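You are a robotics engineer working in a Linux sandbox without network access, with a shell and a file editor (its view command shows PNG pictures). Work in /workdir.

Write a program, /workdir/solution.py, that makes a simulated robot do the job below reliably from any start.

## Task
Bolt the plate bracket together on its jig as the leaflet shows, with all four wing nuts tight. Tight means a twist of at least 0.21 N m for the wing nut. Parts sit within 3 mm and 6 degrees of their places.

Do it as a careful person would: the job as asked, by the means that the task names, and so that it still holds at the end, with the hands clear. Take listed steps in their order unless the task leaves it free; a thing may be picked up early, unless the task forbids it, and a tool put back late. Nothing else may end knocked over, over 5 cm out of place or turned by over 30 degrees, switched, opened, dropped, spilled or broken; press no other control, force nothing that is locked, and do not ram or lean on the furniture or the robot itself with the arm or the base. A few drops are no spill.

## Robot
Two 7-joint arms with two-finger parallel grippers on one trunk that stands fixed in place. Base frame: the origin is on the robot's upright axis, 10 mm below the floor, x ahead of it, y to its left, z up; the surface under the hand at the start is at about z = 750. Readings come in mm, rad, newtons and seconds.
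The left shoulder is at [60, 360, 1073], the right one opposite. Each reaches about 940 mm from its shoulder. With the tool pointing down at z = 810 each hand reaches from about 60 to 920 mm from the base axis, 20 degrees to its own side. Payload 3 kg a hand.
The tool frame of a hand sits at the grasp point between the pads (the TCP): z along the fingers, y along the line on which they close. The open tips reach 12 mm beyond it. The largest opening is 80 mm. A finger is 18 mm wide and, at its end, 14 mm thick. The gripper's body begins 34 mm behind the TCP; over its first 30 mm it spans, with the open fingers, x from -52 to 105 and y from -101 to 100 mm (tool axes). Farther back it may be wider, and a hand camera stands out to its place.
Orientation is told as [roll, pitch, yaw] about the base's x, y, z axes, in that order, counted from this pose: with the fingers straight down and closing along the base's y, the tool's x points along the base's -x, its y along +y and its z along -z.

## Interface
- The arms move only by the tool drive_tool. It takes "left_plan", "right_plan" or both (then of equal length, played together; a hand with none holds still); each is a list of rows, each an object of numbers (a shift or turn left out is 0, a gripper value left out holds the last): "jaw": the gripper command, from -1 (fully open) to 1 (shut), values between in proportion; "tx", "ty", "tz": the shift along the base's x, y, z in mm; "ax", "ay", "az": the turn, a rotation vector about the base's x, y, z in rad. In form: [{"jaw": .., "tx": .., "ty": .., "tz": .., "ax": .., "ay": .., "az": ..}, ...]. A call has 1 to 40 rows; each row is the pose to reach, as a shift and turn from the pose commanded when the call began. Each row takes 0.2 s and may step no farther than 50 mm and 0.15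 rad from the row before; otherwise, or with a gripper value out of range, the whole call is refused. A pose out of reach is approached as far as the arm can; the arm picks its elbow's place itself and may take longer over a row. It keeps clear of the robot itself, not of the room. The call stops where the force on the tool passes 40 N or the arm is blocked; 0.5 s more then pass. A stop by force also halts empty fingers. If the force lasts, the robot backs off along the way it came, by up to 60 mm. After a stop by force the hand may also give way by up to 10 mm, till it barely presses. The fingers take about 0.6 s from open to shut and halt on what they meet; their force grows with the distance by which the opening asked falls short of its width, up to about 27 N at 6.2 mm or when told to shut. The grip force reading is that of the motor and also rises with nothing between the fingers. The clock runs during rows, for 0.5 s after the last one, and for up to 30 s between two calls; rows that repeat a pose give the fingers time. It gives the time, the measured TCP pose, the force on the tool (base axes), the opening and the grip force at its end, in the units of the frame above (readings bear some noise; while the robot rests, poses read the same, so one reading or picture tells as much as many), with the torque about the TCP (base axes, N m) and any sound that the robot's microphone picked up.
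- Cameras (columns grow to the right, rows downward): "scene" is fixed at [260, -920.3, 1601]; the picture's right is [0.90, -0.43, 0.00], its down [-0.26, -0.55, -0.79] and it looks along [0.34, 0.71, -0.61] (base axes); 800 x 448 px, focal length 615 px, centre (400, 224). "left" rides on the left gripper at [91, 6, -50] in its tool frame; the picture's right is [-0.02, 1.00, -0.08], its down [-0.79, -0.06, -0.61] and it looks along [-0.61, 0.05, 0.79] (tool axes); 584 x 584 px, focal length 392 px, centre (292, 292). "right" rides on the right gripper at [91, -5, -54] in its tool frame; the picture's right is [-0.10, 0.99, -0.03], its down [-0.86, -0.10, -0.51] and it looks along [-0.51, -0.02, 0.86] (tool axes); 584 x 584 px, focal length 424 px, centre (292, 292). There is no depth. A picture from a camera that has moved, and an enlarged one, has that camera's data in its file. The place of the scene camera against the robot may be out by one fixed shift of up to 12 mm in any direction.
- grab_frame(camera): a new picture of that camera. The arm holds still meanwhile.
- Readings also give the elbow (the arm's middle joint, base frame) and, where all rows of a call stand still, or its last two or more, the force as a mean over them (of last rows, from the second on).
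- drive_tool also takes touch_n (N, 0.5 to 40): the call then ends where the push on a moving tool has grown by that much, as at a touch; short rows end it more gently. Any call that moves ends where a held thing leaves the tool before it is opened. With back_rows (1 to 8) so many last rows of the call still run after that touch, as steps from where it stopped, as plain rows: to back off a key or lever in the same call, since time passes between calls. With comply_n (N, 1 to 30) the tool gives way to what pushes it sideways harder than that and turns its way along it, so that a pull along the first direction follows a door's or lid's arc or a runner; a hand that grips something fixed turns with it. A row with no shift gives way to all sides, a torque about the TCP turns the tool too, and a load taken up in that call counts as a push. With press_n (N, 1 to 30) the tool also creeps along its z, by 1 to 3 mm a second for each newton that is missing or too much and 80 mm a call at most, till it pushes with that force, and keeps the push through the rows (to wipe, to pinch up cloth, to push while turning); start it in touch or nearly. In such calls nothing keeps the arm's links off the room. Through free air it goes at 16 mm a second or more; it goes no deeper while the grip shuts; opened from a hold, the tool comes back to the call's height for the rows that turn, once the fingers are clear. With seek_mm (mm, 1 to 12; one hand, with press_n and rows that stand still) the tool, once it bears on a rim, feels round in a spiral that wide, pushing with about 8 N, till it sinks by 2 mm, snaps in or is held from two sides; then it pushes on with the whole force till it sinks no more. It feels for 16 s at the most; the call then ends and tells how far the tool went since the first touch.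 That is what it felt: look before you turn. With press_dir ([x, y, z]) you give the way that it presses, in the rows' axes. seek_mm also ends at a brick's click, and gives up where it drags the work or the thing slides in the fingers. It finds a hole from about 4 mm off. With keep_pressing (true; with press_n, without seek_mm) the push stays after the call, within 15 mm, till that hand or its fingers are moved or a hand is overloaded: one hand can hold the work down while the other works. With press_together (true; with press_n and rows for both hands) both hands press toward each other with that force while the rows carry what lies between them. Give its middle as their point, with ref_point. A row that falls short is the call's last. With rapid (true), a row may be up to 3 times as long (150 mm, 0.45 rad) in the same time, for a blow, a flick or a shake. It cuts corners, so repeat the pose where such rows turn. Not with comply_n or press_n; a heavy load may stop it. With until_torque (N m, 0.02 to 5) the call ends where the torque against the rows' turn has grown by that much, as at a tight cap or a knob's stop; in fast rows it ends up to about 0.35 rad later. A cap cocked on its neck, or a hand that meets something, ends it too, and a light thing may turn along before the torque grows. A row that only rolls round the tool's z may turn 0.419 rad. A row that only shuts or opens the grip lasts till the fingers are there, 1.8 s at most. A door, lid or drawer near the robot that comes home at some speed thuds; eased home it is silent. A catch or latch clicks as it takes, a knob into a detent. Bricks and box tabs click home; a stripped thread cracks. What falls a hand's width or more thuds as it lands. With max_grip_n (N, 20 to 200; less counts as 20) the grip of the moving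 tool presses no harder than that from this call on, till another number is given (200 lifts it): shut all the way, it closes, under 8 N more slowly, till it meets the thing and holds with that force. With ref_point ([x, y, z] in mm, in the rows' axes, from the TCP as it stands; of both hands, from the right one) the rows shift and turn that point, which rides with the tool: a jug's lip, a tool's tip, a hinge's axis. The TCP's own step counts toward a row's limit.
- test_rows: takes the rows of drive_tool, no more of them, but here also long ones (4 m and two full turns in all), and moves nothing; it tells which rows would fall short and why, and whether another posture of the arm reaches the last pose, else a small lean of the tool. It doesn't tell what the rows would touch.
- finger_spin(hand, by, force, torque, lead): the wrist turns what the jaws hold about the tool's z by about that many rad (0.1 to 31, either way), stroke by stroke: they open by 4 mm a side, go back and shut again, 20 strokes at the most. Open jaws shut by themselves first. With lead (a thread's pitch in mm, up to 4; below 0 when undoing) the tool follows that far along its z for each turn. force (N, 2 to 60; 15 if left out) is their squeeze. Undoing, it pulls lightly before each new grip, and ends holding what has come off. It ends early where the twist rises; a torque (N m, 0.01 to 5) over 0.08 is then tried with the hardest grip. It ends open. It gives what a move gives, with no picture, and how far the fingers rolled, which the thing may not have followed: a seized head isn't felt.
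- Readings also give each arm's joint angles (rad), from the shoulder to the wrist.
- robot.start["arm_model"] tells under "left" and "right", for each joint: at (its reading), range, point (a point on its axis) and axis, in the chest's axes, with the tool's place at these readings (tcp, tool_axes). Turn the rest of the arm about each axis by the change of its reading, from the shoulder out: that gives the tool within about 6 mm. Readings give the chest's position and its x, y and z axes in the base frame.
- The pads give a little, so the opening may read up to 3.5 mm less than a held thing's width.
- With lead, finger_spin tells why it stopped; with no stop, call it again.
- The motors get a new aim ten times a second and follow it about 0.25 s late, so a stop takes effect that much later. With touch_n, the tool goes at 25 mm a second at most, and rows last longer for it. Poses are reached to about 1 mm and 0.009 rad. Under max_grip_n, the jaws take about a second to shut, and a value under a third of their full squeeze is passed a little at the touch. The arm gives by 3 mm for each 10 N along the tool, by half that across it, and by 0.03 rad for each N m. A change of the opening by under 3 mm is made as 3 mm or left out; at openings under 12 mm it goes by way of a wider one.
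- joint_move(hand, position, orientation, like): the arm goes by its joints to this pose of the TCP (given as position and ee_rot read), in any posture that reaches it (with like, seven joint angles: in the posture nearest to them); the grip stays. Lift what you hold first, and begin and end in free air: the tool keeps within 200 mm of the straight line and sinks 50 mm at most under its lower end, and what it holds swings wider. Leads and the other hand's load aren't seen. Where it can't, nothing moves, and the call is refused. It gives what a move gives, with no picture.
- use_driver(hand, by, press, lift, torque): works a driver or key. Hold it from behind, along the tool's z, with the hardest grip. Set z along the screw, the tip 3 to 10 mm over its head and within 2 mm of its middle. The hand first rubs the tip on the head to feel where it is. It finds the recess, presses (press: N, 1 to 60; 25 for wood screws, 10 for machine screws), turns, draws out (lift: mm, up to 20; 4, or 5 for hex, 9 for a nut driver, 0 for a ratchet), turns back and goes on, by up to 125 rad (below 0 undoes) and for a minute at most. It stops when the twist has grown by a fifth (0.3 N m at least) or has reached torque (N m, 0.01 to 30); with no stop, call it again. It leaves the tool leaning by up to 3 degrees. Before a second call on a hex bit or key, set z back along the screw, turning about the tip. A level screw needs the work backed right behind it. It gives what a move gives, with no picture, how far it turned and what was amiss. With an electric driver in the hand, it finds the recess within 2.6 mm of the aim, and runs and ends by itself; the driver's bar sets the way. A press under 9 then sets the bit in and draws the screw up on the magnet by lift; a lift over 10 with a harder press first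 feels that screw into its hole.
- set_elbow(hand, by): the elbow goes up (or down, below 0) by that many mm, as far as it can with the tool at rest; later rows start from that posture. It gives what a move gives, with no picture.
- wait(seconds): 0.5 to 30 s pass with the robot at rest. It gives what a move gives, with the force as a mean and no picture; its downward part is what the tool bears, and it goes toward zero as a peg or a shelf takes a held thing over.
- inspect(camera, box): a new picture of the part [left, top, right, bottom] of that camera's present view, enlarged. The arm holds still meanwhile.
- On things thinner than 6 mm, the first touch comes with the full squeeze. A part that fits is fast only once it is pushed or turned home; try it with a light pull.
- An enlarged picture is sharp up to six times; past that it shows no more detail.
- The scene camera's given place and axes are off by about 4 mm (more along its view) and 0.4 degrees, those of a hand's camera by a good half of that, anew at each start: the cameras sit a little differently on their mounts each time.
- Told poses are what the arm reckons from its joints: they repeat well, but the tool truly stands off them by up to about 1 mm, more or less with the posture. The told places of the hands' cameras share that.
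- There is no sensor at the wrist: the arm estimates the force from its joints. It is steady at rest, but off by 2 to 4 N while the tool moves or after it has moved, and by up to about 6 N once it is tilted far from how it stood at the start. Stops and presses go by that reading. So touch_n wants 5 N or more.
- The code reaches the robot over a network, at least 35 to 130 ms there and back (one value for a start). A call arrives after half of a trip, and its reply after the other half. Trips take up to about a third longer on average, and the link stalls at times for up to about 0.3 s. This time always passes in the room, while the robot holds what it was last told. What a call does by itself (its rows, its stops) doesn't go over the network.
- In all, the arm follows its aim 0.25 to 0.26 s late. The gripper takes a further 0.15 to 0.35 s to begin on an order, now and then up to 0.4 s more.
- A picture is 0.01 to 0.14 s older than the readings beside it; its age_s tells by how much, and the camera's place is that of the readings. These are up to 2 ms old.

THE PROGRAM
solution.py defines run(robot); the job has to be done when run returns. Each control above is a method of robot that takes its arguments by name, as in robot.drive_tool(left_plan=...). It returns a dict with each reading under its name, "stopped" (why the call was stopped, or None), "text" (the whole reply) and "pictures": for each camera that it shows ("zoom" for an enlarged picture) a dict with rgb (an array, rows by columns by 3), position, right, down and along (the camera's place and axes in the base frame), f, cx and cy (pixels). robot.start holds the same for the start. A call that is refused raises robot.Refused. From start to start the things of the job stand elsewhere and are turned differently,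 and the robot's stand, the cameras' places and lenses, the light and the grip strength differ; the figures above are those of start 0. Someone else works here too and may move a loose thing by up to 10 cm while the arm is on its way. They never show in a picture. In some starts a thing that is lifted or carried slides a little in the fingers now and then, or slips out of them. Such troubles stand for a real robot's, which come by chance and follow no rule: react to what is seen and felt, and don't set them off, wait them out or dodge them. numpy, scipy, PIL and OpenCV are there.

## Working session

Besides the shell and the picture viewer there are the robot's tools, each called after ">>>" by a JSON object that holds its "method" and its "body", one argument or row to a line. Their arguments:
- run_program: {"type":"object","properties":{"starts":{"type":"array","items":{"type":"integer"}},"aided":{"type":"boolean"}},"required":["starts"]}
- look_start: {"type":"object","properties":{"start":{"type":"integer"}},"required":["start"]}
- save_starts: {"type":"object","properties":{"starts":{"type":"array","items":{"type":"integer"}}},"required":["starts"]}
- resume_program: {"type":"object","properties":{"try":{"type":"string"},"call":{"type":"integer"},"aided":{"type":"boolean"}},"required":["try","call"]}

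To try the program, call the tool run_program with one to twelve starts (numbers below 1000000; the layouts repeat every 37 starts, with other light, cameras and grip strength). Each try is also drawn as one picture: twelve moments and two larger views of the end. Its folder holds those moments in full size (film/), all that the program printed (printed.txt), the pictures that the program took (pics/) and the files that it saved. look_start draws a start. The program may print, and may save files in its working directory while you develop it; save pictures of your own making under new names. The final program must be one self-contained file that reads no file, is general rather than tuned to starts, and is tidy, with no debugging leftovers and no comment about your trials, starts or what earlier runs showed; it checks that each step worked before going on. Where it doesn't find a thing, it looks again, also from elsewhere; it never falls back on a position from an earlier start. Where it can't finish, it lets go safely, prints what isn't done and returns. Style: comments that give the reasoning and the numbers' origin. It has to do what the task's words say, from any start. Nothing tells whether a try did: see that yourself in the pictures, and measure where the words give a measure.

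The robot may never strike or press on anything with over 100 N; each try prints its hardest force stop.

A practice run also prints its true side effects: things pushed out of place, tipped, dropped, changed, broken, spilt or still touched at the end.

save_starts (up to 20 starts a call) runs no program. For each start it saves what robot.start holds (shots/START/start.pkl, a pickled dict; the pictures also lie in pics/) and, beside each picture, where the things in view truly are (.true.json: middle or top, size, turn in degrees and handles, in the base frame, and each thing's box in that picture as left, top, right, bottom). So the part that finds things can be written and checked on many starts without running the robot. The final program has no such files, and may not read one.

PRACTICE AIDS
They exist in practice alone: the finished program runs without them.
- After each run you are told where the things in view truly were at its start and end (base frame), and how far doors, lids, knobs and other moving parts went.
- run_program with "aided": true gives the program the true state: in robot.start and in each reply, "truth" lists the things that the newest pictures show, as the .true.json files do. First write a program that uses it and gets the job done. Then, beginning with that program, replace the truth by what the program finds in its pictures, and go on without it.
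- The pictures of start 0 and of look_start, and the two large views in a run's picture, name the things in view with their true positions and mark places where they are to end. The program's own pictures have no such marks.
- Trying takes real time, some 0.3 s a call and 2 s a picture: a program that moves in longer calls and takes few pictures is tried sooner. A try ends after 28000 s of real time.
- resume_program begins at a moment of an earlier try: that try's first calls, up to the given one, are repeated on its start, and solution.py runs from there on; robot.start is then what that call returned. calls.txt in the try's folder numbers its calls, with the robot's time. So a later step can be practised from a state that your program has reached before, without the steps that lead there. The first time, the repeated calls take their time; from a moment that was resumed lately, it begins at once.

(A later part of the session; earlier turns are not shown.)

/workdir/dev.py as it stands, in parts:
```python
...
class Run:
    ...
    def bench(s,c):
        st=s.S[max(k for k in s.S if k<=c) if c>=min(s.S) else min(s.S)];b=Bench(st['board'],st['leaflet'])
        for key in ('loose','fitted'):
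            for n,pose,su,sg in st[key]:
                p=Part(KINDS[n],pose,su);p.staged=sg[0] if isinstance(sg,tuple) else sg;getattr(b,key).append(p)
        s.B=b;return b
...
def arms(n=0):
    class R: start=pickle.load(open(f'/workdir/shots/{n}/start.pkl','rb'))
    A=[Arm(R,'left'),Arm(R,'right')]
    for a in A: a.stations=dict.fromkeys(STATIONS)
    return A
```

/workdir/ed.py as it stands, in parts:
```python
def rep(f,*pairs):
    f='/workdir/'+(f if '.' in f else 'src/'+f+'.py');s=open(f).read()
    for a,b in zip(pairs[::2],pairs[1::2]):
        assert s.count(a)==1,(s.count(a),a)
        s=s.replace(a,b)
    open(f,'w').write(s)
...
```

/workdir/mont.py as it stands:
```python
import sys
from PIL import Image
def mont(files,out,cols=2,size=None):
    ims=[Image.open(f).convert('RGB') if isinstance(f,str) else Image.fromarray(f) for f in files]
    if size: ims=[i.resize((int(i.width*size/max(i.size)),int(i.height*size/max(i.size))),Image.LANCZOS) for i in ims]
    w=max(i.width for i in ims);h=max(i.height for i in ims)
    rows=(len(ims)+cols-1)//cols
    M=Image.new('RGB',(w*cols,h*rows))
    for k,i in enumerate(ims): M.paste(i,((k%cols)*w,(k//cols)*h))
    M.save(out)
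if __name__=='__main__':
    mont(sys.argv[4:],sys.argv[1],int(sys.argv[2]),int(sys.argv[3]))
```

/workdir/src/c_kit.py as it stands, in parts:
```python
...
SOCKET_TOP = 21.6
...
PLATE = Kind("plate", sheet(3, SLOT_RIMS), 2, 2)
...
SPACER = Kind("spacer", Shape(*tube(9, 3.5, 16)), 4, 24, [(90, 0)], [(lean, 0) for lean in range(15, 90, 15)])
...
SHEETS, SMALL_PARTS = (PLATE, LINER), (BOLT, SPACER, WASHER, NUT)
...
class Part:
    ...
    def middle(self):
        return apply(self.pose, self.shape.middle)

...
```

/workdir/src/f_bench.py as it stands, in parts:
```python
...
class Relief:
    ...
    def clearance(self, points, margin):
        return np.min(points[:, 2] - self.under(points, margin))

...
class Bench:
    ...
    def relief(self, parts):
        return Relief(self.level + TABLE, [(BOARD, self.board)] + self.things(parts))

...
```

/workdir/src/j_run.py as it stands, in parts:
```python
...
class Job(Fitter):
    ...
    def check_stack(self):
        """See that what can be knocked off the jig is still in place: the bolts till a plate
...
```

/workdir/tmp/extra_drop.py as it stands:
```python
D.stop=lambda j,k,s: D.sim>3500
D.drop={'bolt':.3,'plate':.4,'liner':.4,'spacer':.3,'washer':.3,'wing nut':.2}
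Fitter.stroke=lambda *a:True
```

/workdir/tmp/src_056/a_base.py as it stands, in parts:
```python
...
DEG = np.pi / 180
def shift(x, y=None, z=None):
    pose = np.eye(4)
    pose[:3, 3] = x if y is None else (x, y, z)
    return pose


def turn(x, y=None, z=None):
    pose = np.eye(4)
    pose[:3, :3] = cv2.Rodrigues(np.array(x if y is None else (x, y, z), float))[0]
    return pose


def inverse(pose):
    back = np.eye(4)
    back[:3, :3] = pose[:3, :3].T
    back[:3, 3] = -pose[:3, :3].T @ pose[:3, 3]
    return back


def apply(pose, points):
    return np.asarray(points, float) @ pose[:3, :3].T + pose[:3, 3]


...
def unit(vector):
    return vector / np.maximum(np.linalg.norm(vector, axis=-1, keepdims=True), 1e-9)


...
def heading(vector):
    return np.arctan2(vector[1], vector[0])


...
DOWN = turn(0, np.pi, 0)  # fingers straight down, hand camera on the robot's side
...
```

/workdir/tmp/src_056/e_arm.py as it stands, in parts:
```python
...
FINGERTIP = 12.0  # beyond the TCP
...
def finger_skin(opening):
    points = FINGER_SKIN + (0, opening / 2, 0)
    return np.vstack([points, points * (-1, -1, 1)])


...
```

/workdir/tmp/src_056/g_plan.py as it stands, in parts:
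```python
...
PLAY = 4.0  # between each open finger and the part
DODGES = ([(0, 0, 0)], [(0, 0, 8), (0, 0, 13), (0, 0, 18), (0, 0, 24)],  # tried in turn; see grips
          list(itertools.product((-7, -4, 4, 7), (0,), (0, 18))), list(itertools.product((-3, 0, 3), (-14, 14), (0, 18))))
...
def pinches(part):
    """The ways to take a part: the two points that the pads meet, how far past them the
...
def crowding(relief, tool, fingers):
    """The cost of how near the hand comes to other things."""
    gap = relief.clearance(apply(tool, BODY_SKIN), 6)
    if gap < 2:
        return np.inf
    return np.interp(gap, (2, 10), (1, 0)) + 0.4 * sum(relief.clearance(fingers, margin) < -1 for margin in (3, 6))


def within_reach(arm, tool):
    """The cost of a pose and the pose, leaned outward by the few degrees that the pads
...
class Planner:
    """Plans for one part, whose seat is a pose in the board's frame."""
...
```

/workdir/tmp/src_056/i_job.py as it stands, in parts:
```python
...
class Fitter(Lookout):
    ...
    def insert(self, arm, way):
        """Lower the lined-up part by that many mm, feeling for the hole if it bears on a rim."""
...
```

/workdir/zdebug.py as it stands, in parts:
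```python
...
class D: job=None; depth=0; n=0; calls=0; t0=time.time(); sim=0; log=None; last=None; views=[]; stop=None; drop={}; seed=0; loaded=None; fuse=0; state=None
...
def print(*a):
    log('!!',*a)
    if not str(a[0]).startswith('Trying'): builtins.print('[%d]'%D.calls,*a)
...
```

```bash
cd /workdir && cat > tmp/t.py <<'E'
import sys; sys.path.insert(0,'/workdir')
from dev import *
A=arms(0)
R=Run('056_start277');b=R.bench(852)
p=part=[p for p in b.loose if p.kind is PLATE][0]
pl=Planner(b,A,p,shift(0,0,45.6));relief=pl.relief
pinch=pinches(p)[8];arm=A[0]
print(apply(inverse(b.board),pinch.ends),pinch.uses, p.middle)
for play in (4,2):
  for dodge in DODGES[0]+DODGES[1]:
        flip=1
        offset, skew, cant = np.multiply(dodge, (1, DEG, DEG))
        line = flip * (pinch.ends[1] - pinch.ends[0])
        slope = np.arcsin(unit(line)[2])
        cant = np.clip(slope, -cant, cant)
        width = np.linalg.norm(line) * np.cos(slope - cant)
        depth = pinch.bite + width / 2 * np.tan(abs(slope - cant)) - FINGERTIP
        opening = max(30 if part.kind in SHEETS else 14, round(width + 2 * play))
        sweep = np.vstack([finger_skin(round(width)), finger_skin(opening)])
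        square = shift(pinch.ends.mean(0) + pinch.pads) @ turn(0, 0, heading(line) + skew - np.pi / 2) @ turn(cant, 0, 0)
        strain, tool = within_reach(arm, square @ DOWN @ shift(offset, 0, depth))
        up=max(0, -0.8 - relief.clearance(apply(tool, sweep), round(play / 2)));tool[2,3]+=up
        ends = apply(inverse(tool), pinch.ends)
        print(play,dodge,round(strain,2),round(up,1),ends[:,2].round(1),crowding(relief, tool, apply(tool, sweep)))
E
python3 tmp/t.py
```

```text
[[-49.652 204.878  20.02 ]
 [-49.327 257.761   1.599]] ('fit', 'shift') [718.419 381.398 756.206]
4 (0, 0, 0) 0.0 4.6 [-8.8  9.6] 0.0
4 (0, 0, 8) 0.0 7.1 [ 1.1 12. ] 0.0
4 (0, 0, 13) 0.0 8.5 [ 7.3 13.3] 0.0
4 (0, 0, 18) 0.0 9.8 [13.2 14.4] 0.0
4 (0, 0, 24) 0.0 10.1 [14.6 14.6] 0.0
2 (0, 0, 0) 0.0 4.6 [-8.8  9.6] 0.0
2 (0, 0, 8) 0.0 6.8 [ 0.8 11.7] 0.0
2 (0, 0, 13) 0.0 8.1 [ 6.8 12.9] 0.0
2 (0, 0, 18) 0.0 9.2 [12.6 13.8] 0.0
2 (0, 0, 24) 0.0 9.5 [14. 14.] 0.0
```

```bash
cd /workdir && cat > tmp/e.py <<'E'
import sys; sys.path.insert(0,'/workdir')
from ed import *
rep('src/g_plan.py',"[(0, 0, 8), (0, 0, 13), (0, 0, 18), (0, 0, 24)]","[(0, 0, cant) for cant in (5, 9, 13, 18, 24)]")
E
python3 tmp/e.py; cat build.sh; cat > extra.py <<'E'
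D.stop=lambda j,k,s: k is SPACER or D.sim>1500
_adv=Job.advance
def adv(j):
    if not hasattr(D,'once'):
        D.once=1;j.check_stack()
    return _adv(j)
Job.advance=adv
E
./build.sh 056_start270 180; sed -n 193,200p runs/056_start270/calls.txt | cut -c1-150
```

```text
#!/bin/bash
# build.sh [final | TRY CALL] ; extra.py is appended to development builds
cd /workdir
if [ "$1" = final ]; then cat src/[a-y]_*.py > solution.py; else
cat src/[a-y]_*.py zdebug.py extra.py > solution.py
if [ -n "$1" ]; then python3 - $1 $2 >> solution.py <<'P'
import sys,pickle,zlib,base64
s=pickle.load(open(f'/workdir/runs/{sys.argv[1]}/states.pkl','rb'))[0][int(sys.argv[2])];s['call']=int(sys.argv[2])
print('D.state=%r'%base64.b64encode(zlib.compress(pickle.dumps(s))))
P
fi; fi
python3 -c "import solution" && wc -l solution.py
2337 solution.py
193 370.9 s inspect
194 372.5 s drive_tool
195 374.1 s drive_tool
196 375.6 s drive_tool
197 378.6 s drive_tool
198 378.6 s inspect
199 381.2 s drive_tool
200 381.3 s inspect
```

>>> {"method": "resume_program", "body": {
  "try": "056_start270",
  "call": 198,
  "aided": true
}}

```text
start 270: the program ran to its end; ended at 427 s after 18 calls; force stops 0; side effects: none; picture: runs/057_start270/film.png
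truly, at the start (base frame, mm): slim bracket plate middle [612.0, 149.0, 762.0], turned 93.0 degrees; grey felt liner middle [704.0, 353.0, 763.0], turned 3.0 degrees; slim bracket plate middle [698.0, 457.0, 762.0], turned 167.0 degrees; long bolt middle [765.0, -166.0, 766.0], turned -28.0 degrees; white spacer middle [531.0, -22.0, 754.0], turned -94.0 degrees; wide washer middle [668.0, -21.0, 757.0], turned 100.0 degrees; long bolt middle [847.0, 29.0, 766.0], turned -145.0 degrees; white spacer middle [522.0, -139.0, 745.0], turned 143.0 degrees; wide washer middle [669.0, -78.0, 757.0], turned 74.0 degrees; long bolt middle [563.0, -122.0, 766.0], turned 142.0 degrees; white spacer middle [847.0, 124.0, 754.0], turned -149.0 degrees; wide washer middle [671.0, -136.0, 757.0], turned 87.0 degrees; long bolt middle [651.0, -218.0, 766.0], turned -46.0 degrees; white spacer middle [837.0, -116.0, 754.0], turned 152.0 degrees; wide washer middle [672.0, -194.0, 757.0], turned -110.0 degrees; wing nut middle [836.0, 169.0, 753.0], turned -5.0 degrees
truly, at the end (base frame, mm): slim bracket plate middle [748.0, 151.0, 770.0], turned 91.0 degrees; grey felt liner middle [704.0, 353.0, 763.0], turned 3.0 degrees; slim bracket plate middle [698.0, 457.0, 762.0], turned 167.0 degrees; long bolt middle [746.0, 242.0, 784.0], turned 30.0 degrees; white spacer middle [531.0, -22.0, 754.0], turned -94.0 degrees; wide washer middle [668.0, -21.0, 757.0], turned 100.0 degrees; long bolt middle [748.0, 182.0, 784.0], turned -87.0 degrees; white spacer middle [522.0, -139.0, 745.0], turned 143.0 degrees; wide washer middle [669.0, -78.0, 757.0], turned 74.0 degrees; long bolt middle [750.0, 62.0, 784.0], turned 152.0 degrees; white spacer middle [847.0, 124.0, 754.0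], turned -149.0 degrees; wide washer middle [671.0, -136.0, 757.0], turned 87.0 degrees; long bolt middle [749.0, 121.0, 784.0], turned -89.0 degrees; white spacer middle [837.0, -116.0, 754.0], turned 152.0 degrees; wide washer middle [672.0, -194.0, 757.0], turned -110.0 degrees; wing nut middle [838.0, 169.0, 752.0], turned -5.0 degrees
[196] Not finished: too many tries have failed. Parts still to fit: {'plate': 2, 'liner': 1, 'spacer': 4, 'washer': 4, 'wing nut': 4}. Wing nuts tight: 0 of 4.
[198] fitted 4 real 214 MB 259
```

```bash
cd /workdir && W=170 ./lg 057 270 0 999 | head -20
```

```text
186 !! Trying again: the jig wasn't seen.
191 !! Trying again: the jig wasn't seen.
196 !! Trying again: the jig wasn't seen.
196 !! Not finished: too many tries have failed. Parts still to fit: {'plate': 2, 'liner': 1, 'spacer': 4, 'washer': 4, 'wing nut': 4}. Wing nuts tight: 0 of 4.
198 !! fitted 4 real 214 MB 259
```

```bash
cd /workdir && cat >> extra.py <<'E'
_restore=restore
def restore(j,s):
    _restore(j,s)
    p=min([p for p in j.bench.loose if p.kind is PLATE],key=lambda p:p.middle[0]);p.pose=j.bench.board@shift(0,0,SOCKET_TOP)
E
./build.sh 056_start270 180
```

```text
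2341 solution.py
```

>>> {"method": "resume_program", "body": {
  "try": "056_start270",
  "call": 198,
  "aided": true
}}

```text
start 270: the program ran to its end; ended at 484 s after 53 calls; force stops 0; side effects: none; picture: runs/058_start270/film.png
truly, at the start (base frame, mm): slim bracket plate middle [612.0, 149.0, 762.0], turned 93.0 degrees; grey felt liner middle [704.0, 353.0, 763.0], turned 3.0 degrees; slim bracket plate middle [698.0, 457.0, 762.0], turned 167.0 degrees; long bolt middle [765.0, -166.0, 766.0], turned -28.0 degrees; white spacer middle [531.0, -22.0, 754.0], turned -94.0 degrees; wide washer middle [668.0, -21.0, 757.0], turned 100.0 degrees; long bolt middle [847.0, 29.0, 766.0], turned -145.0 degrees; white spacer middle [522.0, -139.0, 745.0], turned 143.0 degrees; wide washer middle [669.0, -78.0, 757.0], turned 74.0 degrees; long bolt middle [563.0, -122.0, 766.0], turned 142.0 degrees; white spacer middle [847.0, 124.0, 754.0], turned -149.0 degrees; wide washer middle [671.0, -136.0, 757.0], turned 87.0 degrees; long bolt middle [651.0, -218.0, 766.0], turned -46.0 degrees; white spacer middle [837.0, -116.0, 754.0], turned 152.0 degrees; wide washer middle [672.0, -194.0, 757.0], turned -110.0 degrees; wing nut middle [836.0, 169.0, 753.0], turned -5.0 degrees
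truly, at the end (base frame, mm): slim bracket plate middle [748.0, 151.0, 770.0], turned 91.0 degrees; grey felt liner middle [749.0, 151.0, 774.0], turned -89.0 degrees; slim bracket plate middle [698.0, 457.0, 762.0], turned 167.0 degrees; long bolt middle [746.0, 242.0, 784.0], turned 30.0 degrees; white spacer middle [531.0, -22.0, 754.0], turned -94.0 degrees; wide washer middle [668.0, -21.0, 757.0], turned 100.0 degrees; long bolt middle [748.0, 182.0, 784.0], turned -87.0 degrees; white spacer middle [522.0, -139.0, 745.0], turned 143.0 degrees; wide washer middle [669.0, -78.0, 757.0], turned 74.0 degrees; long bolt middle [750.0, 62.0, 784.0], turned 152.0 degrees; white spacer middle [847.0, 124.0, 754.0], turned -149.0 degrees; wide washer middle [671.0, -136.0, 757.0], turned 87.0 degrees; long bolt middle [749.0, 121.0, 784.0], turned -89.0 degrees; white spacer middle [837.0, -116.0, 754.0], turned 152.0 degrees; wide washer middle [672.0, -194.0, 757.0], turned -110.0 degrees; wing nut middle [838.0, 169.0, 752.0], turned -5.0 degrees
[233] fitted 6 real 57 MB 366
```

```bash
cd /workdir && W=170 ./lg 058 270 0 999 | head -50
```

```text
186 see_jig -> left [0.5 -1.0 0. ] t0.0 y0.0 [0.99]
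189 see_jig -> right [0.2 -0.1 0. ] t0.0 y0.1 [0.92]
189 check_stack 
194 measure -> left [-0.4 -90.4 18. ] t0.3 y0.8 [0.88]
198 measure -> left [-0.3 -30.4 18.11] t0.1 y-0.4 [0.82]
202 measure -> left [-0.2 29.6 18.01] t0.0 y59.5 [0.88]
206 measure -> left [0.1 89.5 18.25] t0.1 y59.7 [0.91]
206 choose plate [0. 21.6]
210 measure -> left [-0.3 -1.3 22.45] t0.3 y-0.3 [0.77]
210 note_fitted -> plate 5 real 31
210 choose liner [0. 24.6]
210 move -> fit liner at [-38.7 201.9 14.5 ] t0.5 y91.2 cost 0.7 grip 0.0 L [-38.8 201.9 24.74] lean0 roll3
214 measure -> left [-39.4 202.3 14.83] t0.1 y91.2 [0.82]
214 move -> fit liner at [-39.4 202.3 14.83] t0.1 y91.2 cost 0.6 grip 0.0 L [-39.4 202.3 25.32] lean0 roll3
222 lower -> 0.3 L [-39.4 202.3 25.32] lean0 roll3
225 pick -> w 54.7 hold [-0.2 0. 10.8 ]
227 check_hold -> [-0.0 -0.0 0.8 ] [-0.0 -0.4 -0.04] [0.99]
229 line_up -> part at [0.1 -0.5 59.38] t0.4 y0.4 [0.99]
230 lower -> 0.1 L [0.7 -0.0 38.79] lean0 roll-72
233 note_fitted -> liner 6 real 57
233 fit -> ['[0.2 -0.2 25.18] t0.2 y0.1'] [0.74]
233 !! fitted 6 real 57 MB 366
```

```bash
cd /workdir && cp tmp/extra_drop.py extra.py && ./build.sh && ls runs | grep -E "^05[26]_" | tr '\n' ' '; df -h /workdir | tail -1
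```

```text
2332 solution.py
052_start224 052_start225 052_start227 052_start230 052_start234 052_start235 052_start236 052_start237 052_start238 052_start239 056_start259 056_start260 056_start263 056_start265 056_start266 056_start269 056_start270 056_start277 /dev/vda        252G   15G   67G  18% /
```

>>> {"method": "run_program", "body": {
  "starts": [296,298,299,303,304,306,307,309],
  "aided": true
}}

```text
start 296: the program ran to its end; ended at 3540 s after 1745 calls; force stops 2, the hardest at 56 N; side effects: none; picture: runs/059_start296/film.png
truly, at the start (base frame, mm): slim bracket plate middle [661.0, 46.0, 765.0], turned 86.0 degrees; grey felt liner middle [779.0, 234.0, 766.0], turned 168.0 degrees; slim bracket plate middle [787.0, 347.0, 765.0], turned 180.0 degrees; long bolt middle [781.0, -261.0, 769.0], turned 5.0 degrees; white spacer middle [776.0, -341.0, 758.0], turned 27.0 degrees; wide washer middle [694.0, -132.0, 761.0], turned -75.0 degrees; long bolt middle [838.0, -283.0, 769.0], turned -4.0 degrees; white spacer middle [585.0, -257.0, 758.0], turned -120.0 degrees; wide washer middle [688.0, -190.0, 761.0], turned 97.0 degrees; long bolt middle [589.0, -180.0, 769.0], turned 27.0 degrees; white spacer middle [864.0, -147.0, 758.0], turned 98.0 degrees; wide washer middle [682.0, -247.0, 761.0], turned 73.0 degrees; long bolt middle [739.0, -105.0, 769.0], turned -83.0 degrees; white spacer middle [843.0, -335.0, 758.0], turned -103.0 degrees; wide washer middle [676.0, -304.0, 761.0], turned -98.0 degrees; wing nut middle [599.0, -332.0, 756.0], turned 22.0 degrees
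truly, at the end (base frame, mm): slim bracket plate middle [796.0, 29.0, 773.0], turned 84.0 degrees; grey felt liner middle [796.0, 29.0, 777.0], turned 84.0 degrees; slim bracket plate middle [795.0, 29.0, 797.0], turned 84.0 degrees; wide washer middle [799.0, 59.0, 799.0], turned -85.0 degrees; wide washer middle [787.0, -61.0, 799.0], turned 173.0 degrees; white spacer middle [799.0, 59.0, 788.0], turned 114.0 degrees; wide washer middle [805.0, 118.0, 799.0], turned 25.0 degrees; long bolt middle [787.0, -61.0, 787.0], turned -162.0 degrees; wing nut middle [737.0, 149.0, 756.0], turned 62.0 degrees; wing nut middle [787.0, -61.0, 813.0], turned -145.0 degrees; wing nut middle [793.0, -1.0, 813.0], turned -141.0 degrees; wing nut middle [799.0, 59.0, 813.0], turned -98.0 degrees; bracket jig middle [796.0, 29.0, 761.0], turned -96.0 degrees; bracket kit board middle [736.0, 35.0, 752.0], turned -96.0 degrees; label middle [669.0, -677.0, 816.0], turned -96.0 degrees; label feeder middle [710.0, -681.0, 778.0], turned -96.0 degrees
[1745] fitted 18 real 3137 MB 466

start 298: the program ran to its end; ended at 2229 s after 1109 calls; force stops 1, the hardest at 40 N; side effects: none; picture: runs/059_start298/film.png
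truly, at the start (base frame, mm): slim bracket plate middle [630.0, 230.0, 755.0], turned 95.0 degrees; grey felt liner middle [710.0, 442.0, 756.0], turned 166.0 degrees; slim bracket plate middle [696.0, 554.0, 755.0], turned 4.0 degrees; long bolt middle [589.0, 175.0, 759.0], turned -56.0 degrees; white spacer middle [534.0, 143.0, 739.0], turned -84.0 degrees; wide washer middle [701.0, 69.0, 750.0], turned -88.0 degrees; long bolt middle [853.0, 356.0, 759.0], turned -22.0 degrees; white spacer middle [829.0, -151.0, 739.0], turned -168.0 degrees; wide washer middle [707.0, 10.0, 750.0], turned -69.0 degrees; long bolt middle [597.0, -98.0, 759.0], turned 161.0 degrees; white spacer middle [640.0, -79.0, 747.0], turned 35.0 degrees; wide washer middle [714.0, -47.0, 750.0], turned 112.0 degrees; long bolt middle [850.0, 160.0, 759.0], turned -136.0 degrees; white spacer middle [641.0, -157.0, 747.0], turned 166.0 degrees; wide washer middle [720.0, -104.0, 750.0], turned 110.0 degrees; wing nut middle [770.0, 20.0, 746.0], turned -120.0 degrees
truly, at the end (base frame, mm): slim bracket plate middle [767.0, 248.0, 763.0], turned 96.0 degrees; grey felt liner middle [767.0, 247.0, 767.0], turned 96.0 degrees; slim bracket plate middle [766.0, 247.0, 787.0], turned -84.0 degrees; long bolt middle [777.0, 158.0, 777.0], turned -90.0 degrees; white spacer middle [763.0, 277.0, 777.0], turned -151.0 degrees; wide washer middle [777.0, 158.0, 789.0], turned -88.0 degrees; long bolt middle [764.0, 277.0, 777.0], turned -30.0 degrees; wide washer middle [770.0, 217.0, 789.0], turned -61.0 degrees; white spacer middle [776.0, 158.0, 777.0], turned 78.0 degrees; wide washer middle [757.0, 336.0, 789.0], turned 42.0 degrees; long bolt middle [757.0, 336.0, 777.0], turned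 -153.0 degrees; wide washer middle [763.0, 277.0, 789.0], turned 138.0 degrees; wing nut middle [777.0, 158.0, 803.0], turned -93.0 degrees; wing nut middle [757.0, 336.0, 803.0], turned -80.0 degrees; wing nut middle [770.0, 217.0, 803.0], turned -88.0 degrees; wing nut middle [764.0, 277.0, 803.0], turned -83.0 degrees
[1107] The bracket is bolted together, with all four wing nuts tight.
[1109] fitted 19 real 2537 MB 442

start 299: the program ran to its end; ended at 2136 s after 1091 calls; force stops 2, the hardest at 101 N; side effects: none; picture: runs/059_start299/film.png
truly, at the start (base frame, mm): slim bracket plate middle [576.0, 227.0, 766.0], turned 86.0 degrees; grey felt liner middle [680.0, 421.0, 767.0], turned 163.0 degrees; slim bracket plate middle [694.0, 535.0, 766.0], turned 180.0 degrees; long bolt middle [682.0, 21.0, 770.0], turned -166.0 degrees; white spacer middle [620.0, -153.0, 758.0], turned 156.0 degrees; wide washer middle [614.0, 54.0, 761.0], turned -105.0 degrees; long bolt middle [460.0, -48.0, 761.0], turned -123.0 degrees; white spacer middle [780.0, 119.0, 758.0], turned 177.0 degrees; wide washer middle [611.0, -4.0, 761.0], turned 90.0 degrees; long bolt middle [671.0, 60.0, 770.0], turned -172.0 degrees; white spacer middle [629.0, 243.0, 758.0], turned -98.0 degrees; wide washer middle [606.0, -61.0, 761.0], turned -96.0 degrees; long bolt middle [811.0, 157.0, 770.0], turned -69.0 degrees; white spacer middle [546.0, 4.0, 758.0], turned -55.0 degrees; wide washer middle [603.0, -119.0, 761.0], turned -101.0 degrees; wing nut middle [709.0, 2.0, 757.0], turned 109.0 degrees
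truly, at the end (base frame, mm): slim bracket plate middle [710.0, 218.0, 797.0], turned 86.0 degrees; grey felt liner middle [710.0, 219.0, 778.0], turned 86.0 degrees; slim bracket plate middle [710.0, 219.0, 774.0], turned 86.0 degrees; long bolt middle [705.0, 128.0, 788.0], turned 141.0 degrees; white spacer middle [717.0, 308.0, 788.0], turned -164.0 degrees; wide washer middle [717.0, 308.0, 800.0], turned -116.0 degrees; white spacer middle [712.0, 248.0, 788.0], turned -171.0 degrees; wide washer middle [713.0, 248.0, 800.0], turned 117.0 degrees; long bolt middle [717.0, 308.0, 788.0], turned 78.0 degrees; white spacer middle [704.0, 128.0, 788.0], turned -110.0 degrees; wide washer middle [704.0, 128.0, 800.0], turned -76.0 degrees; long bolt middle [713.0, 248.0, 788.0], turned -101.0 degrees; white spacer middle [708.0, 189.0, 788.0], turned -34.0 degrees; wide washer middle [709.0, 188.0, 800.0], turned -70.0 degrees; wing nut middle [717.0, 308.0, 814.0], turned -83.0 degrees; wing nut middle [713.0, 248.0, 814.0], turned -85.0 degrees
[1089] The bracket is bolted together, with all four wing nuts tight.
[1091] fitted 19 real 2373 MB 466

start 303: the program ran to its end; ended at 1356 s after 688 calls; force stops 0; side effects: none; picture: runs/059_start303/film.png
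truly, at the start (base frame, mm): slim bracket plate middle [662.0, 197.0, 771.0], turned 93.0 degrees; grey felt liner middle [755.0, 397.0, 772.0], turned 157.0 degrees; slim bracket plate middle [762.0, 509.0, 771.0], turned -20.0 degrees; long bolt middle [809.0, -124.0, 775.0], turned 91.0 degrees; white spacer middle [636.0, 22.0, 764.0], turned -73.0 degrees; wide washer middle [717.0, 28.0, 766.0], turned -77.0 degrees; long bolt middle [670.0, -22.0, 775.0], turned -54.0 degrees; white spacer middle [889.0, -108.0, 764.0], turned 101.0 degrees; wide washer middle [717.0, -30.0, 766.0], turned 98.0 degrees; long bolt middle [806.0, -14.0, 775.0], turned 127.0 degrees; white spacer middle [685.0, -171.0, 764.0], turned 26.0 degrees; wide washer middle [718.0, -88.0, 766.0], turned 103.0 degrees; long bolt middle [732.0, -199.0, 766.0], turned -148.0 degrees; white spacer middle [874.0, -166.0, 764.0], turned 121.0 degrees; wide washer middle [718.0, -146.0, 766.0], turned 104.0 degrees; wing nut middle [623.0, -97.0, 762.0], turned -164.0 degrees
truly, at the end (base frame, mm): slim bracket plate middle [801.0, 200.0, 779.0], turned 90.0 degrees; grey felt liner middle [800.0, 200.0, 783.0], turned 90.0 degrees; slim bracket plate middle [801.0, 200.0, 803.0], turned -90.0 degrees; long bolt middle [800.0, 289.0, 793.0], turned 81.0 degrees; white spacer middle [801.0, 110.0, 794.0], turned -59.0 degrees; wide washer middle [801.0, 110.0, 805.0], turned 31.0 degrees; wide washer middle [801.0, 170.0, 805.0], turned 119.0 degrees; long bolt middle [801.0, 169.0, 793.0], turned 84.0 degrees; wide washer middle [800.0, 229.0, 805.0], turned 128.0 degrees; wide washer middle [800.0, 289.0, 805.0], turned 161.0 degrees; wing nut middle [801.0, 109.0, 819.0], turned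 -97.0 degrees; wing nut middle [800.0, 289.0, 819.0], turned 95.0 degrees; wing nut middle [801.0, 169.0, 819.0], turned -92.0 degrees; wing nut middle [800.0, 229.0, 819.0], turned -85.0 degrees; mailer left inner wall middle [539.0, -737.0, 748.0], turned to 0.0 degrees (shut 90.0, open 0.0); mailer left wall top middle [561.0, -763.0, 748.0], turned to 0.0 degrees (shut 90.0, open 0.0)
truly, parts that move: mailer left inner wall turns from 90 (shut) to 0 (open) degrees: 0 at the start, 0 to 0 on the way, 0 at the end; mailer left wall top turns from 90 (shut) to 0 (open) degrees: 0 at the start, 0 to 0 on the way, 0 at the end
[685] The bracket is bolted together, with all four wing nuts tight.
[688] fitted 19 real 1495 MB 449

start 304: the program ran to its end; ended at 2902 s after 1302 calls; force stops 1, the hardest at 40 N; side effects: none; picture: runs/059_start304/film.png
truly, at the start (base frame, mm): slim bracket plate middle [520.0, 70.0, 759.0], turned -96.0 degrees; grey felt liner middle [640.0, 263.0, 760.0], turned 5.0 degrees; slim bracket plate middle [647.0, 366.0, 759.0], turned 12.0 degrees; long bolt middle [748.0, -147.0, 754.0], turned -170.0 degrees; white spacer middle [439.0, 63.0, 751.0], turned -133.0 degrees; wide washer middle [552.0, -105.0, 754.0], turned 98.0 degrees; long bolt middle [622.0, -250.0, 763.0], turned 86.0 degrees; white spacer middle [398.0, -275.0, 751.0], turned 162.0 degrees; wide washer middle [546.0, -162.0, 754.0], turned -112.0 degrees; long bolt middle [550.0, -310.0, 763.0], turned 52.0 degrees; white spacer middle [379.0, -188.0, 743.0], turned -105.0 degrees; wide washer middle [540.0, -221.0, 754.0], turned -107.0 degrees; long bolt middle [544.0, -333.0, 754.0], turned -116.0 degrees; white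 spacer middle [470.0, -83.0, 751.0], turned 77.0 degrees; wide washer middle [534.0, -277.0, 754.0], turned -87.0 degrees; wing nut middle [404.0, -116.0, 742.0], turned 33.0 degrees
truly, at the end (base frame, mm): slim bracket plate middle [655.0, 56.0, 767.0], turned -96.0 degrees; grey felt liner middle [654.0, 56.0, 771.0], turned -96.0 degrees; slim bracket plate middle [655.0, 55.0, 791.0], turned -96.0 degrees; long bolt middle [645.0, -34.0, 781.0], turned 137.0 degrees; white spacer middle [645.0, -33.0, 781.0], turned -126.0 degrees; wide washer middle [658.0, 85.0, 793.0], turned 35.0 degrees; wide washer middle [645.0, -34.0, 793.0], turned -96.0 degrees; long bolt middle [664.0, 145.0, 781.0], turned 16.0 degrees; wide washer middle [652.0, 26.0, 793.0], turned -94.0 degrees; white spacer middle [651.0, 26.0, 781.0], turned 97.0 degrees; wide washer middle [664.0, 145.0, 793.0], turned -3.0 degrees; wing nut middle [664.0, 145.0, 807.0], turned 84.0 degrees; wing nut middle [658.0, 85.0, 807.0], turned -101.0 degrees; wing nut middle [645.0, -34.0, 807.0], turned -109.0 degrees; wing nut middle [651.0, 26.0, 807.0], turned -106.0 degrees; label middle [524.0, -650.0, 810.0], turned -96.0 degrees
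[1300] The bracket is bolted together, with all four wing nuts tight.
[1302] fitted 19 real 2774 MB 481

start 306: the program ran to its end; ended at 3668 s after 1766 calls; force stops 0; side effects: none; picture: runs/059_start306/film.png
truly, at the start (base frame, mm): slim bracket plate middle [609.0, 149.0, 759.0], turned 87.0 degrees; grey felt liner middle [710.0, 348.0, 760.0], turned 155.0 degrees; slim bracket plate middle [722.0, 453.0, 759.0], turned 167.0 degrees; long bolt middle [541.0, 79.0, 763.0], turned -51.0 degrees; white spacer middle [823.0, -150.0, 751.0], turned 63.0 degrees; wide washer middle [650.0, -23.0, 754.0], turned 69.0 degrees; long bolt middle [770.0, -62.0, 763.0], turned -179.0 degrees; white spacer middle [818.0, -203.0, 751.0], turned -117.0 degrees; wide washer middle [648.0, -81.0, 754.0], turned 104.0 degrees; long bolt middle [667.0, 33.0, 763.0], turned -121.0 degrees; white spacer middle [829.0, 154.0, 751.0], turned 4.0 degrees; wide washer middle [645.0, -139.0, 754.0], turned 99.0 degrees; long bolt middle [693.0, -60.0, 763.0], turned -32.0 degrees; white spacer middle [601.0, -237.0, 751.0], turned 82.0 degrees; wide washer middle [642.0, -197.0, 754.0], turned 90.0 degrees; wing nut middle [521.0, -119.0, 750.0], turned -12.0 degrees
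truly, at the end (base frame, mm): slim bracket plate middle [535.0, 40.0, 776.0], turned -7.0 degrees; grey felt liner middle [536.0, 43.0, 773.0], turned -7.0 degrees; slim bracket plate middle [538.0, 59.0, 758.0], turned -7.0 degrees; long bolt middle [626.0, 39.0, 769.0], turned 137.0 degrees; wide washer middle [449.0, 72.0, 752.0], turned 113.0 degrees; long bolt middle [566.0, 47.0, 768.0], turned 135.0 degrees; long bolt middle [448.0, 62.0, 765.0], turned 5.0 degrees; white spacer middle [448.0, 62.0, 765.0], turned 105.0 degrees; long bolt middle [506.0, 54.0, 766.0], turned -32.0 degrees; wide washer middle [638.0, 268.0, 744.0], turned -31.0 degrees; wing nut middle [623.0, 120.0, 749.0], turned 143.0 degrees; wing nut middle [509.0, 72.0, 747.0], turned 9.0 degrees; wing nut middle [567.0, 66.0, 750.0], turned -4.0 degrees; bracket jig middle [741.0, 137.0, 754.0], turned -93.0 degrees; bracket kit board middle [681.0, 139.0, 746.0], turned -93.0 degrees; bracket leaflet middle [991.0, 183.0, 867.0], turned -95.0 degrees
[1766] fitted 15 real 3762 MB 472

start 307: the program ran to its end; ended at 3631 s after 1675 calls; force stops 0; side effects: pb plate0 on the floor; pb pad on the floor; pb plate1 on the floor; pb spacer0 on the floor; pb washer0 on the floor; pb bolt1 on the floor; picture: runs/059_start307/film.png
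truly, at the start (base frame, mm): slim bracket plate middle [612.0, 149.0, 773.0], turned 93.0 degrees; grey felt liner middle [704.0, 353.0, 774.0], turned 3.0 degrees; slim bracket plate middle [698.0, 457.0, 773.0], turned 167.0 degrees; long bolt middle [765.0, -167.0, 777.0], turned -28.0 degrees; white spacer middle [531.0, -22.0, 765.0], turned -94.0 degrees; wide washer middle [668.0, -21.0, 768.0], turned 100.0 degrees; long bolt middle [847.0, 29.0, 777.0], turned -145.0 degrees; white spacer middle [521.0, -139.0, 756.0], turned 143.0 degrees; wide washer middle [669.0, -79.0, 768.0], turned 74.0 degrees; long bolt middle [563.0, -122.0, 777.0], turned 142.0 degrees; white spacer middle [847.0, 123.0, 765.0], turned -149.0 degrees; wide washer middle [670.0, -137.0, 768.0], turned 87.0 degrees; long bolt middle [651.0, -218.0, 777.0], turned -46.0 degrees; white spacer middle [837.0, -117.0, 765.0], turned 152.0 degrees; wide washer middle [672.0, -195.0, 768.0], turned -110.0 degrees; wing nut middle [836.0, 169.0, 764.0], turned -5.0 degrees
truly, at the end (base frame, mm): slim bracket plate middle [368.0, 578.0, 42.0], turned -5.0 degrees; grey felt liner middle [367.0, 575.0, 39.0], turned 175.0 degrees; slim bracket plate middle [361.0, 559.0, 25.0], turned -12.0 degrees; long bolt middle [746.0, 242.0, 795.0], turned 30.0 degrees; wide washer middle [331.0, 564.0, 23.0], turned 36.0 degrees; long bolt middle [526.0, 1638.0, 13.0], turned -174.0 degrees; white spacer middle [691.0, 687.0, 17.0], turned 107.0 degrees; white spacer middle [1070.0, -193.0, 17.0], turned 162.0 degrees; wing nut middle [768.0, 48.0, 773.0], turned -97.0 degrees; wing nut middle [271.0, 574.0, 20.0], turned 99.0 degrees; wing nut middle [743.0, 62.0, 786.0], turned -106.0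 degrees; bracket jig middle [746.0, 152.0, 768.0], turned -90.0 degrees; bracket kit board middle [688.0, 150.0, 760.0], turned -89.0 degrees; bracket leaflet middle [1004.0, 275.0, 881.0], turned -100.0 degrees; label middle [711.0, -565.0, 824.0], turned -89.0 degrees; mailer left front ear middle [594.0, -773.0, 750.0], turned to -0.0 degrees (shut 90.0, open 0.0)
truly, parts that move: mailer left front ear turns from 90 (shut) to 0 (open) degrees: -0 at the start, -0 to -0 on the way, -0 at the end
[1675] fitted 15 real 3698 MB 453

start 309: the program ran to its end; ended at 2777 s after 1374 calls; force stops 0; side effects: none; picture: runs/059_start309/film.png
truly, at the start (base frame, mm): slim bracket plate middle [501.0, 158.0, 770.0], turned 89.0 degrees; grey felt liner middle [594.0, 355.0, 771.0], turned 172.0 degrees; slim bracket plate middle [604.0, 464.0, 770.0], turned -162.0 degrees; long bolt middle [760.0, -148.0, 750.0], turned -140.0 degrees; white spacer middle [414.0, -191.0, 763.0], turned 4.0 degrees; wide washer middle [549.0, -12.0, 766.0], turned 85.0 degrees; long bolt middle [717.0, 22.0, 774.0], turned 108.0 degrees; white spacer middle [485.0, -34.0, 763.0], turned 124.0 degrees; wide washer middle [548.0, -70.0, 766.0], turned -90.0 degrees; long bolt middle [670.0, 10.0, 774.0], turned 51.0 degrees; white spacer middle [736.0, -219.0, 763.0], turned -25.0 degrees; wide washer middle [547.0, -128.0, 766.0], turned -101.0 degrees; long bolt middle [579.0, 1.0, 774.0], turned 79.0 degrees; white spacer middle [399.0, -111.0, 754.0], turned -145.0 degrees; wide washer middle [547.0, -186.0, 766.0], turned 91.0 degrees; wing nut middle [736.0, 101.0, 761.0], turned 135.0 degrees
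truly, at the end (base frame, mm): slim bracket plate middle [637.0, 156.0, 778.0], turned 89.0 degrees; grey felt liner middle [637.0, 156.0, 782.0], turned 89.0 degrees; slim bracket plate middle [636.0, 156.0, 802.0], turned 90.0 degrees; long bolt middle [637.0, 246.0, 792.0], turned 21.0 degrees; wide washer middle [636.0, 126.0, 804.0], turned 70.0 degrees; long bolt middle [635.0, 127.0, 792.0], turned 83.0 degrees; white spacer middle [635.0, 66.0, 793.0], turned 91.0 degrees; long bolt middle [636.0, 186.0, 792.0], turned 23.0 degrees; long bolt middle [635.0, 67.0, 792.0], turned 23.0 degrees; wide washer middle [637.0, 246.0, 804.0], turned -90.0 degrees; wing nut middle [637.0, 246.0, 818.0], turned -90.0 degrees; wing nut middle [635.0, 67.0, 818.0], turned -103.0 degrees; label middle [573.0, -558.0, 821.0], turned -91.0 degrees; label feeder middle [613.0, -558.0, 783.0], turned -91.0 degrees; mailer left inner wall middle [536.0, -683.0, 747.0], turned to 0.0 degrees (shut 90.0, open 0.0); mailer left wall top middle [536.0, -717.0, 747.0], turned to 0.0 degrees (shut 90.0, open 0.0)
truly, parts that move: mailer left inner wall turns from 90 (shut) to 0 (open) degrees: 0 at the start, 0 to 0 on the way, 0 at the end; mailer left wall top turns from 90 (shut) to 0 (open) degrees: 0 at the start, 0 to 0 on the way, 0 at the end
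[1372] The bracket is bolted together, with all four wing nuts tight.
[1374] fitted 19 real 2725 MB 472
```

```bash
cd /workdir; for s in 306 307; do echo == $s; grep -E '!!|note_fitted' runs/059_start$s/log.txt | sed -E 's/ +/ /g; s/Trying again: //; s/ real.*//' | cut -c1-110 | awk '/washer 15/{f=1} f' | head -24; done; echo == 299; grep -nE 'passed|stopped in' runs/059_start299/log.txt | grep -v touch_n | sed -E 's/ +/ /g' | cut -c1-260
```

```text
== 306
1063 2069.5 note_fitted -> washer 15
1078 2123.3 !! the right arm was stopped on its way: INJECTED.
1127 2242.7 note_fitted -> wing nut 16
1173 2370.5 note_fitted -> wing nut 17
1257 2584.1 note_fitted -> wing nut 18
1330 2780.2 !! the left arm was stopped over the jig: INJECTED.
1332 2785.6 !! the left arm was stopped on its way: stopped in row 13 (left hand): the held thing left the too
1492 3088.1 !! the left arm was stopped on its way: INJECTED.
1619 3375.4 !! the fingers met something on their way to the wing nut.
1635 3413.4 !! the fingers met something on their way to the wing nut.
1655 3459.9 !! the left arm was stopped on its way: INJECTED.
1766 3667.6 !! fitted 15
== 307
 478 892.1 note_fitted -> washer 15
 518 983.1 note_fitted -> wing nut 16
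 578 1119.1 note_fitted -> wing nut 17
 631 1239.2 !! the left arm was stopped on its way: INJECTED.
 663 1302.0 !! the left arm was stopped over the jig: INJECTED.
 808 1611.9 !! no wing nut is where one was seen.
 966 1937.7 !! no wing nut is where one was seen.
1472 3184.8 !! no wing nut is where one was seen.
1570 3398.5 !! no wing nut was found that can be taken.
1675 3630.8 !! fitted 15
== 299
134: 286 590.8 . drive_tool {'press_n': 6, 'seek_mm': 2.5} F [1.4, -1.2, -0.6] T [-0.19, 0.02, -0.03] w 4.8 at [ -0.68 -90.45 54.77] ['the left tool went since the first touch: [-1.7, 0.3, -2.5]', 'stopped in row 3 (left hand): it sank and bears again, or is h
484: 778 1460.0 . drive_tool {} F [0.5, 0.2, -0.9] T [-0.05, -0.05, 0.08] w 0.0 at [-61.83 -52.95 17.6 ] ['stopped in row 3 (left hand): the held thing left the tool; the commanded pose is now the measured one']
495: 795 1489.6 . drive_tool {} F [-0.4, -0.8, 3.4] T [-0.05, 0.02, 0.05] w 0.0 at [-62.22 -53.08 15.3 ] ['stops so far: 1, the hardest at 101 N', 'stopped in row 1 (left hand): the force on the tool passed its limit at 101 N (the readings are from after the']
520: 829 1581.8 . drive_tool {} F [0.2, 1.5, -0.8] T [-0.1, -0.06, -0.04] w 0.0 at [-84.66 -61.88 14.88] ['stops so far: 2, the hardest at 101 N', 'stopped in row 3 (left hand): the force on the tool passed its limit at 46 N (the readings are from after the ']
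531: 847 1611.1 . drive_tool {} F [0.7, 0.1, -2.6] T [-0.09, 0.02, 0.05] w 0.0 at [-85.21 -64.12 17.79] ['stops so far: 2, the hardest at 101 N', 'stopped in row 3 (left hand): the held thing left the tool; the commanded pose is now the measured one']
```

```bash
cd /workdir && W=170 ./lg 059 306 1318 1345 | grep -v identify; ./tr 059 306 1326 1336 | cut -c1-200; echo; W=170 ./lg 059 307 650 680 | grep -v identify; ./tr 059 307 660 668 | cut -c1-200
```

```text
1319 measure -> left [-182.3 -4.6 0.3 ] t0.5 y79.2 [0.82]
1319 move -> fit wing nut at [-182.3 -4.6 0.06] t0.5 y79.2 cost 0.0 grip 0.0 L [-182.4 -4.5 16.77] lean0 roll10
1323 lower -> 0.2 L [-182.4 -4.5 16.77] lean0 roll10
1326 pick -> w 31.5 hold [0.1 -0.0 16.95]
1328 check_hold -> [0.0 -0.1 -0.49] [0.1 0.1 0.66] [0.85]
1330 . {} F [-0.2, -0.4, 1.6] T [0.21, 0.04, 0.06] w 31.5 at [0.5 90.4 76.31] 
1330 !! Trying again: the left arm was stopped over the jig: INJECTED.
1332 . {} F [3.5, -2.4, 3.9] T [0.21, 0.39, 0.01] w 0.0 at [-93.3 -2.1 52.76] ['stopped in row 13 (left hand): the held thing left the tool
1332 !! Trying again: the left arm was stopped on its way: stopped in row 13 (left hand): the held thing left the tool
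1335 see_jig -> left [0.5 0.0 0. ] t0.0 y-0.1 [0.94]
1335 check_stack 
1339 measure -> left None [0.11]
1343 measure -> left None [0.08]
1326 2773.6 l at [-182.1 -4.8 42.9] r10 err [-0.3 0.3 -0.5] [-0.1 -0.1 -0.2] F [0.9 -0.9 1.1] -0.26 w 31.5 
1327 2777.3 l at [0.3 90.1 96.1] r73 err [-0.1 0.2 -0.2] [0. -0.1 0.2] F [-0.1 -1.4 0.2] 0.11 w 31.5 
1330 2780.2 l at [0.5 90.5 76.3] r74 err [0. 0. -0.1] [-0.2 -0.1 -0.1] F [-0.2 -0.4 1.6] 0.06 w 31.5 STOP
1331 2781.6 l at [0. 90.2 94.9] r74 err [0.5 0.3 0.6] [0.1 -0. 0. ] F [-1.3 -1.4 -0.3] -0.08 w 31.5 
1332 2785.6 l at [-93.4 -2.1 52.8] r6 err [-6.2 2.4 -10.9] [0.8 0.6 0.4] F [3.5 -2.4 3.9] 0.01 w 0.0 STOP
1333 2786.5 l at [-93.4 -2. 52.9] r6 err [0. -0.1 -0.1] [-0.1 -0. -0.1] F [3.5 -2.7 4.1] 0.02 w 0.0 
1334 2788.9 l at [-65. -17.1 299.8] r33 err [-0.1 -0.4 0.2] [0. -0. -0.1] F [1.4 -0.9 1.5] -0.05 w 69.7 
1336 2791.1 l at [-8.9 -90.9 175.9] r31 err [-0.4 -0.6 1. ] [-0.1 -0.2 -0.2] F [0.1 -2.9 1.3] -0.03 w 69.7 

652 measure -> left [-182.0 -5.2 -0.27] t0.5 y79.3 [0.8]
652 move -> fit wing nut at [-182.0 -5.2 0.05] t0.5 y79.3 cost 0.0 grip 0.0 L [-182.0 -5.2 16.74] lean0 roll14
656 lower -> -0.1 L [-182.0 -5.2 16.74] lean0 roll14
659 pick -> w 31.5 hold [-0.1 -0.0 16.49]
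661 check_hold -> [0.6 0.3 0.33] [0.4 0.1 0. ] [0.89]
663 . {} F [0.6, 1.7, 0.7] T [-0.18, 0.13, -0.02] w 31.5 at [-0.2 30.6 75.9 ] 
663 !! Trying again: the left arm was stopped over the jig: INJECTED.
676 check_hold -> [-3.9 -0.2 -7.55] [3.7 -7.2 -0.51] [0.66]
679 lower -> 0.5 L [-103.3 0.5 12.51] lean0 roll11
660 1298.5 l at [0.1 29.7 94.8] r73 err [-0.2 0.3 0.7] [-0. -0.1 0.1] F [0.2 0.8 2. ] -0.01 w 31.5 
663 1302.0 l at [-0.2 30.7 75.9] r73 err [0.3 0. 0.2] [-0. -0. 0.1] F [0.6 1.7 0.7] -0.02 w 31.5 STOP
664 1303.3 l at [-0.4 29.9 95.1] r73 err [0.1 0.8 0.7] [0. 0. 0.] F [-1.9 0.2 -2.1] -0.11 w 31.5 
665 1307.2 l at [-93.8 -1.1 55.7] r11 err [-5.7 0.4 -13.4] [-0.3 1.1 -0.4] F [4.1 4.5 22.1] 0.1 w 31.5 
666 1311.3 l at [-303.3 433.2 246.6] r-1 err [5.7 -0.2 13.3] [1. -0.8 0.3] F [-0.9 1.8 -1.5] 0.03 w 31.5 
```

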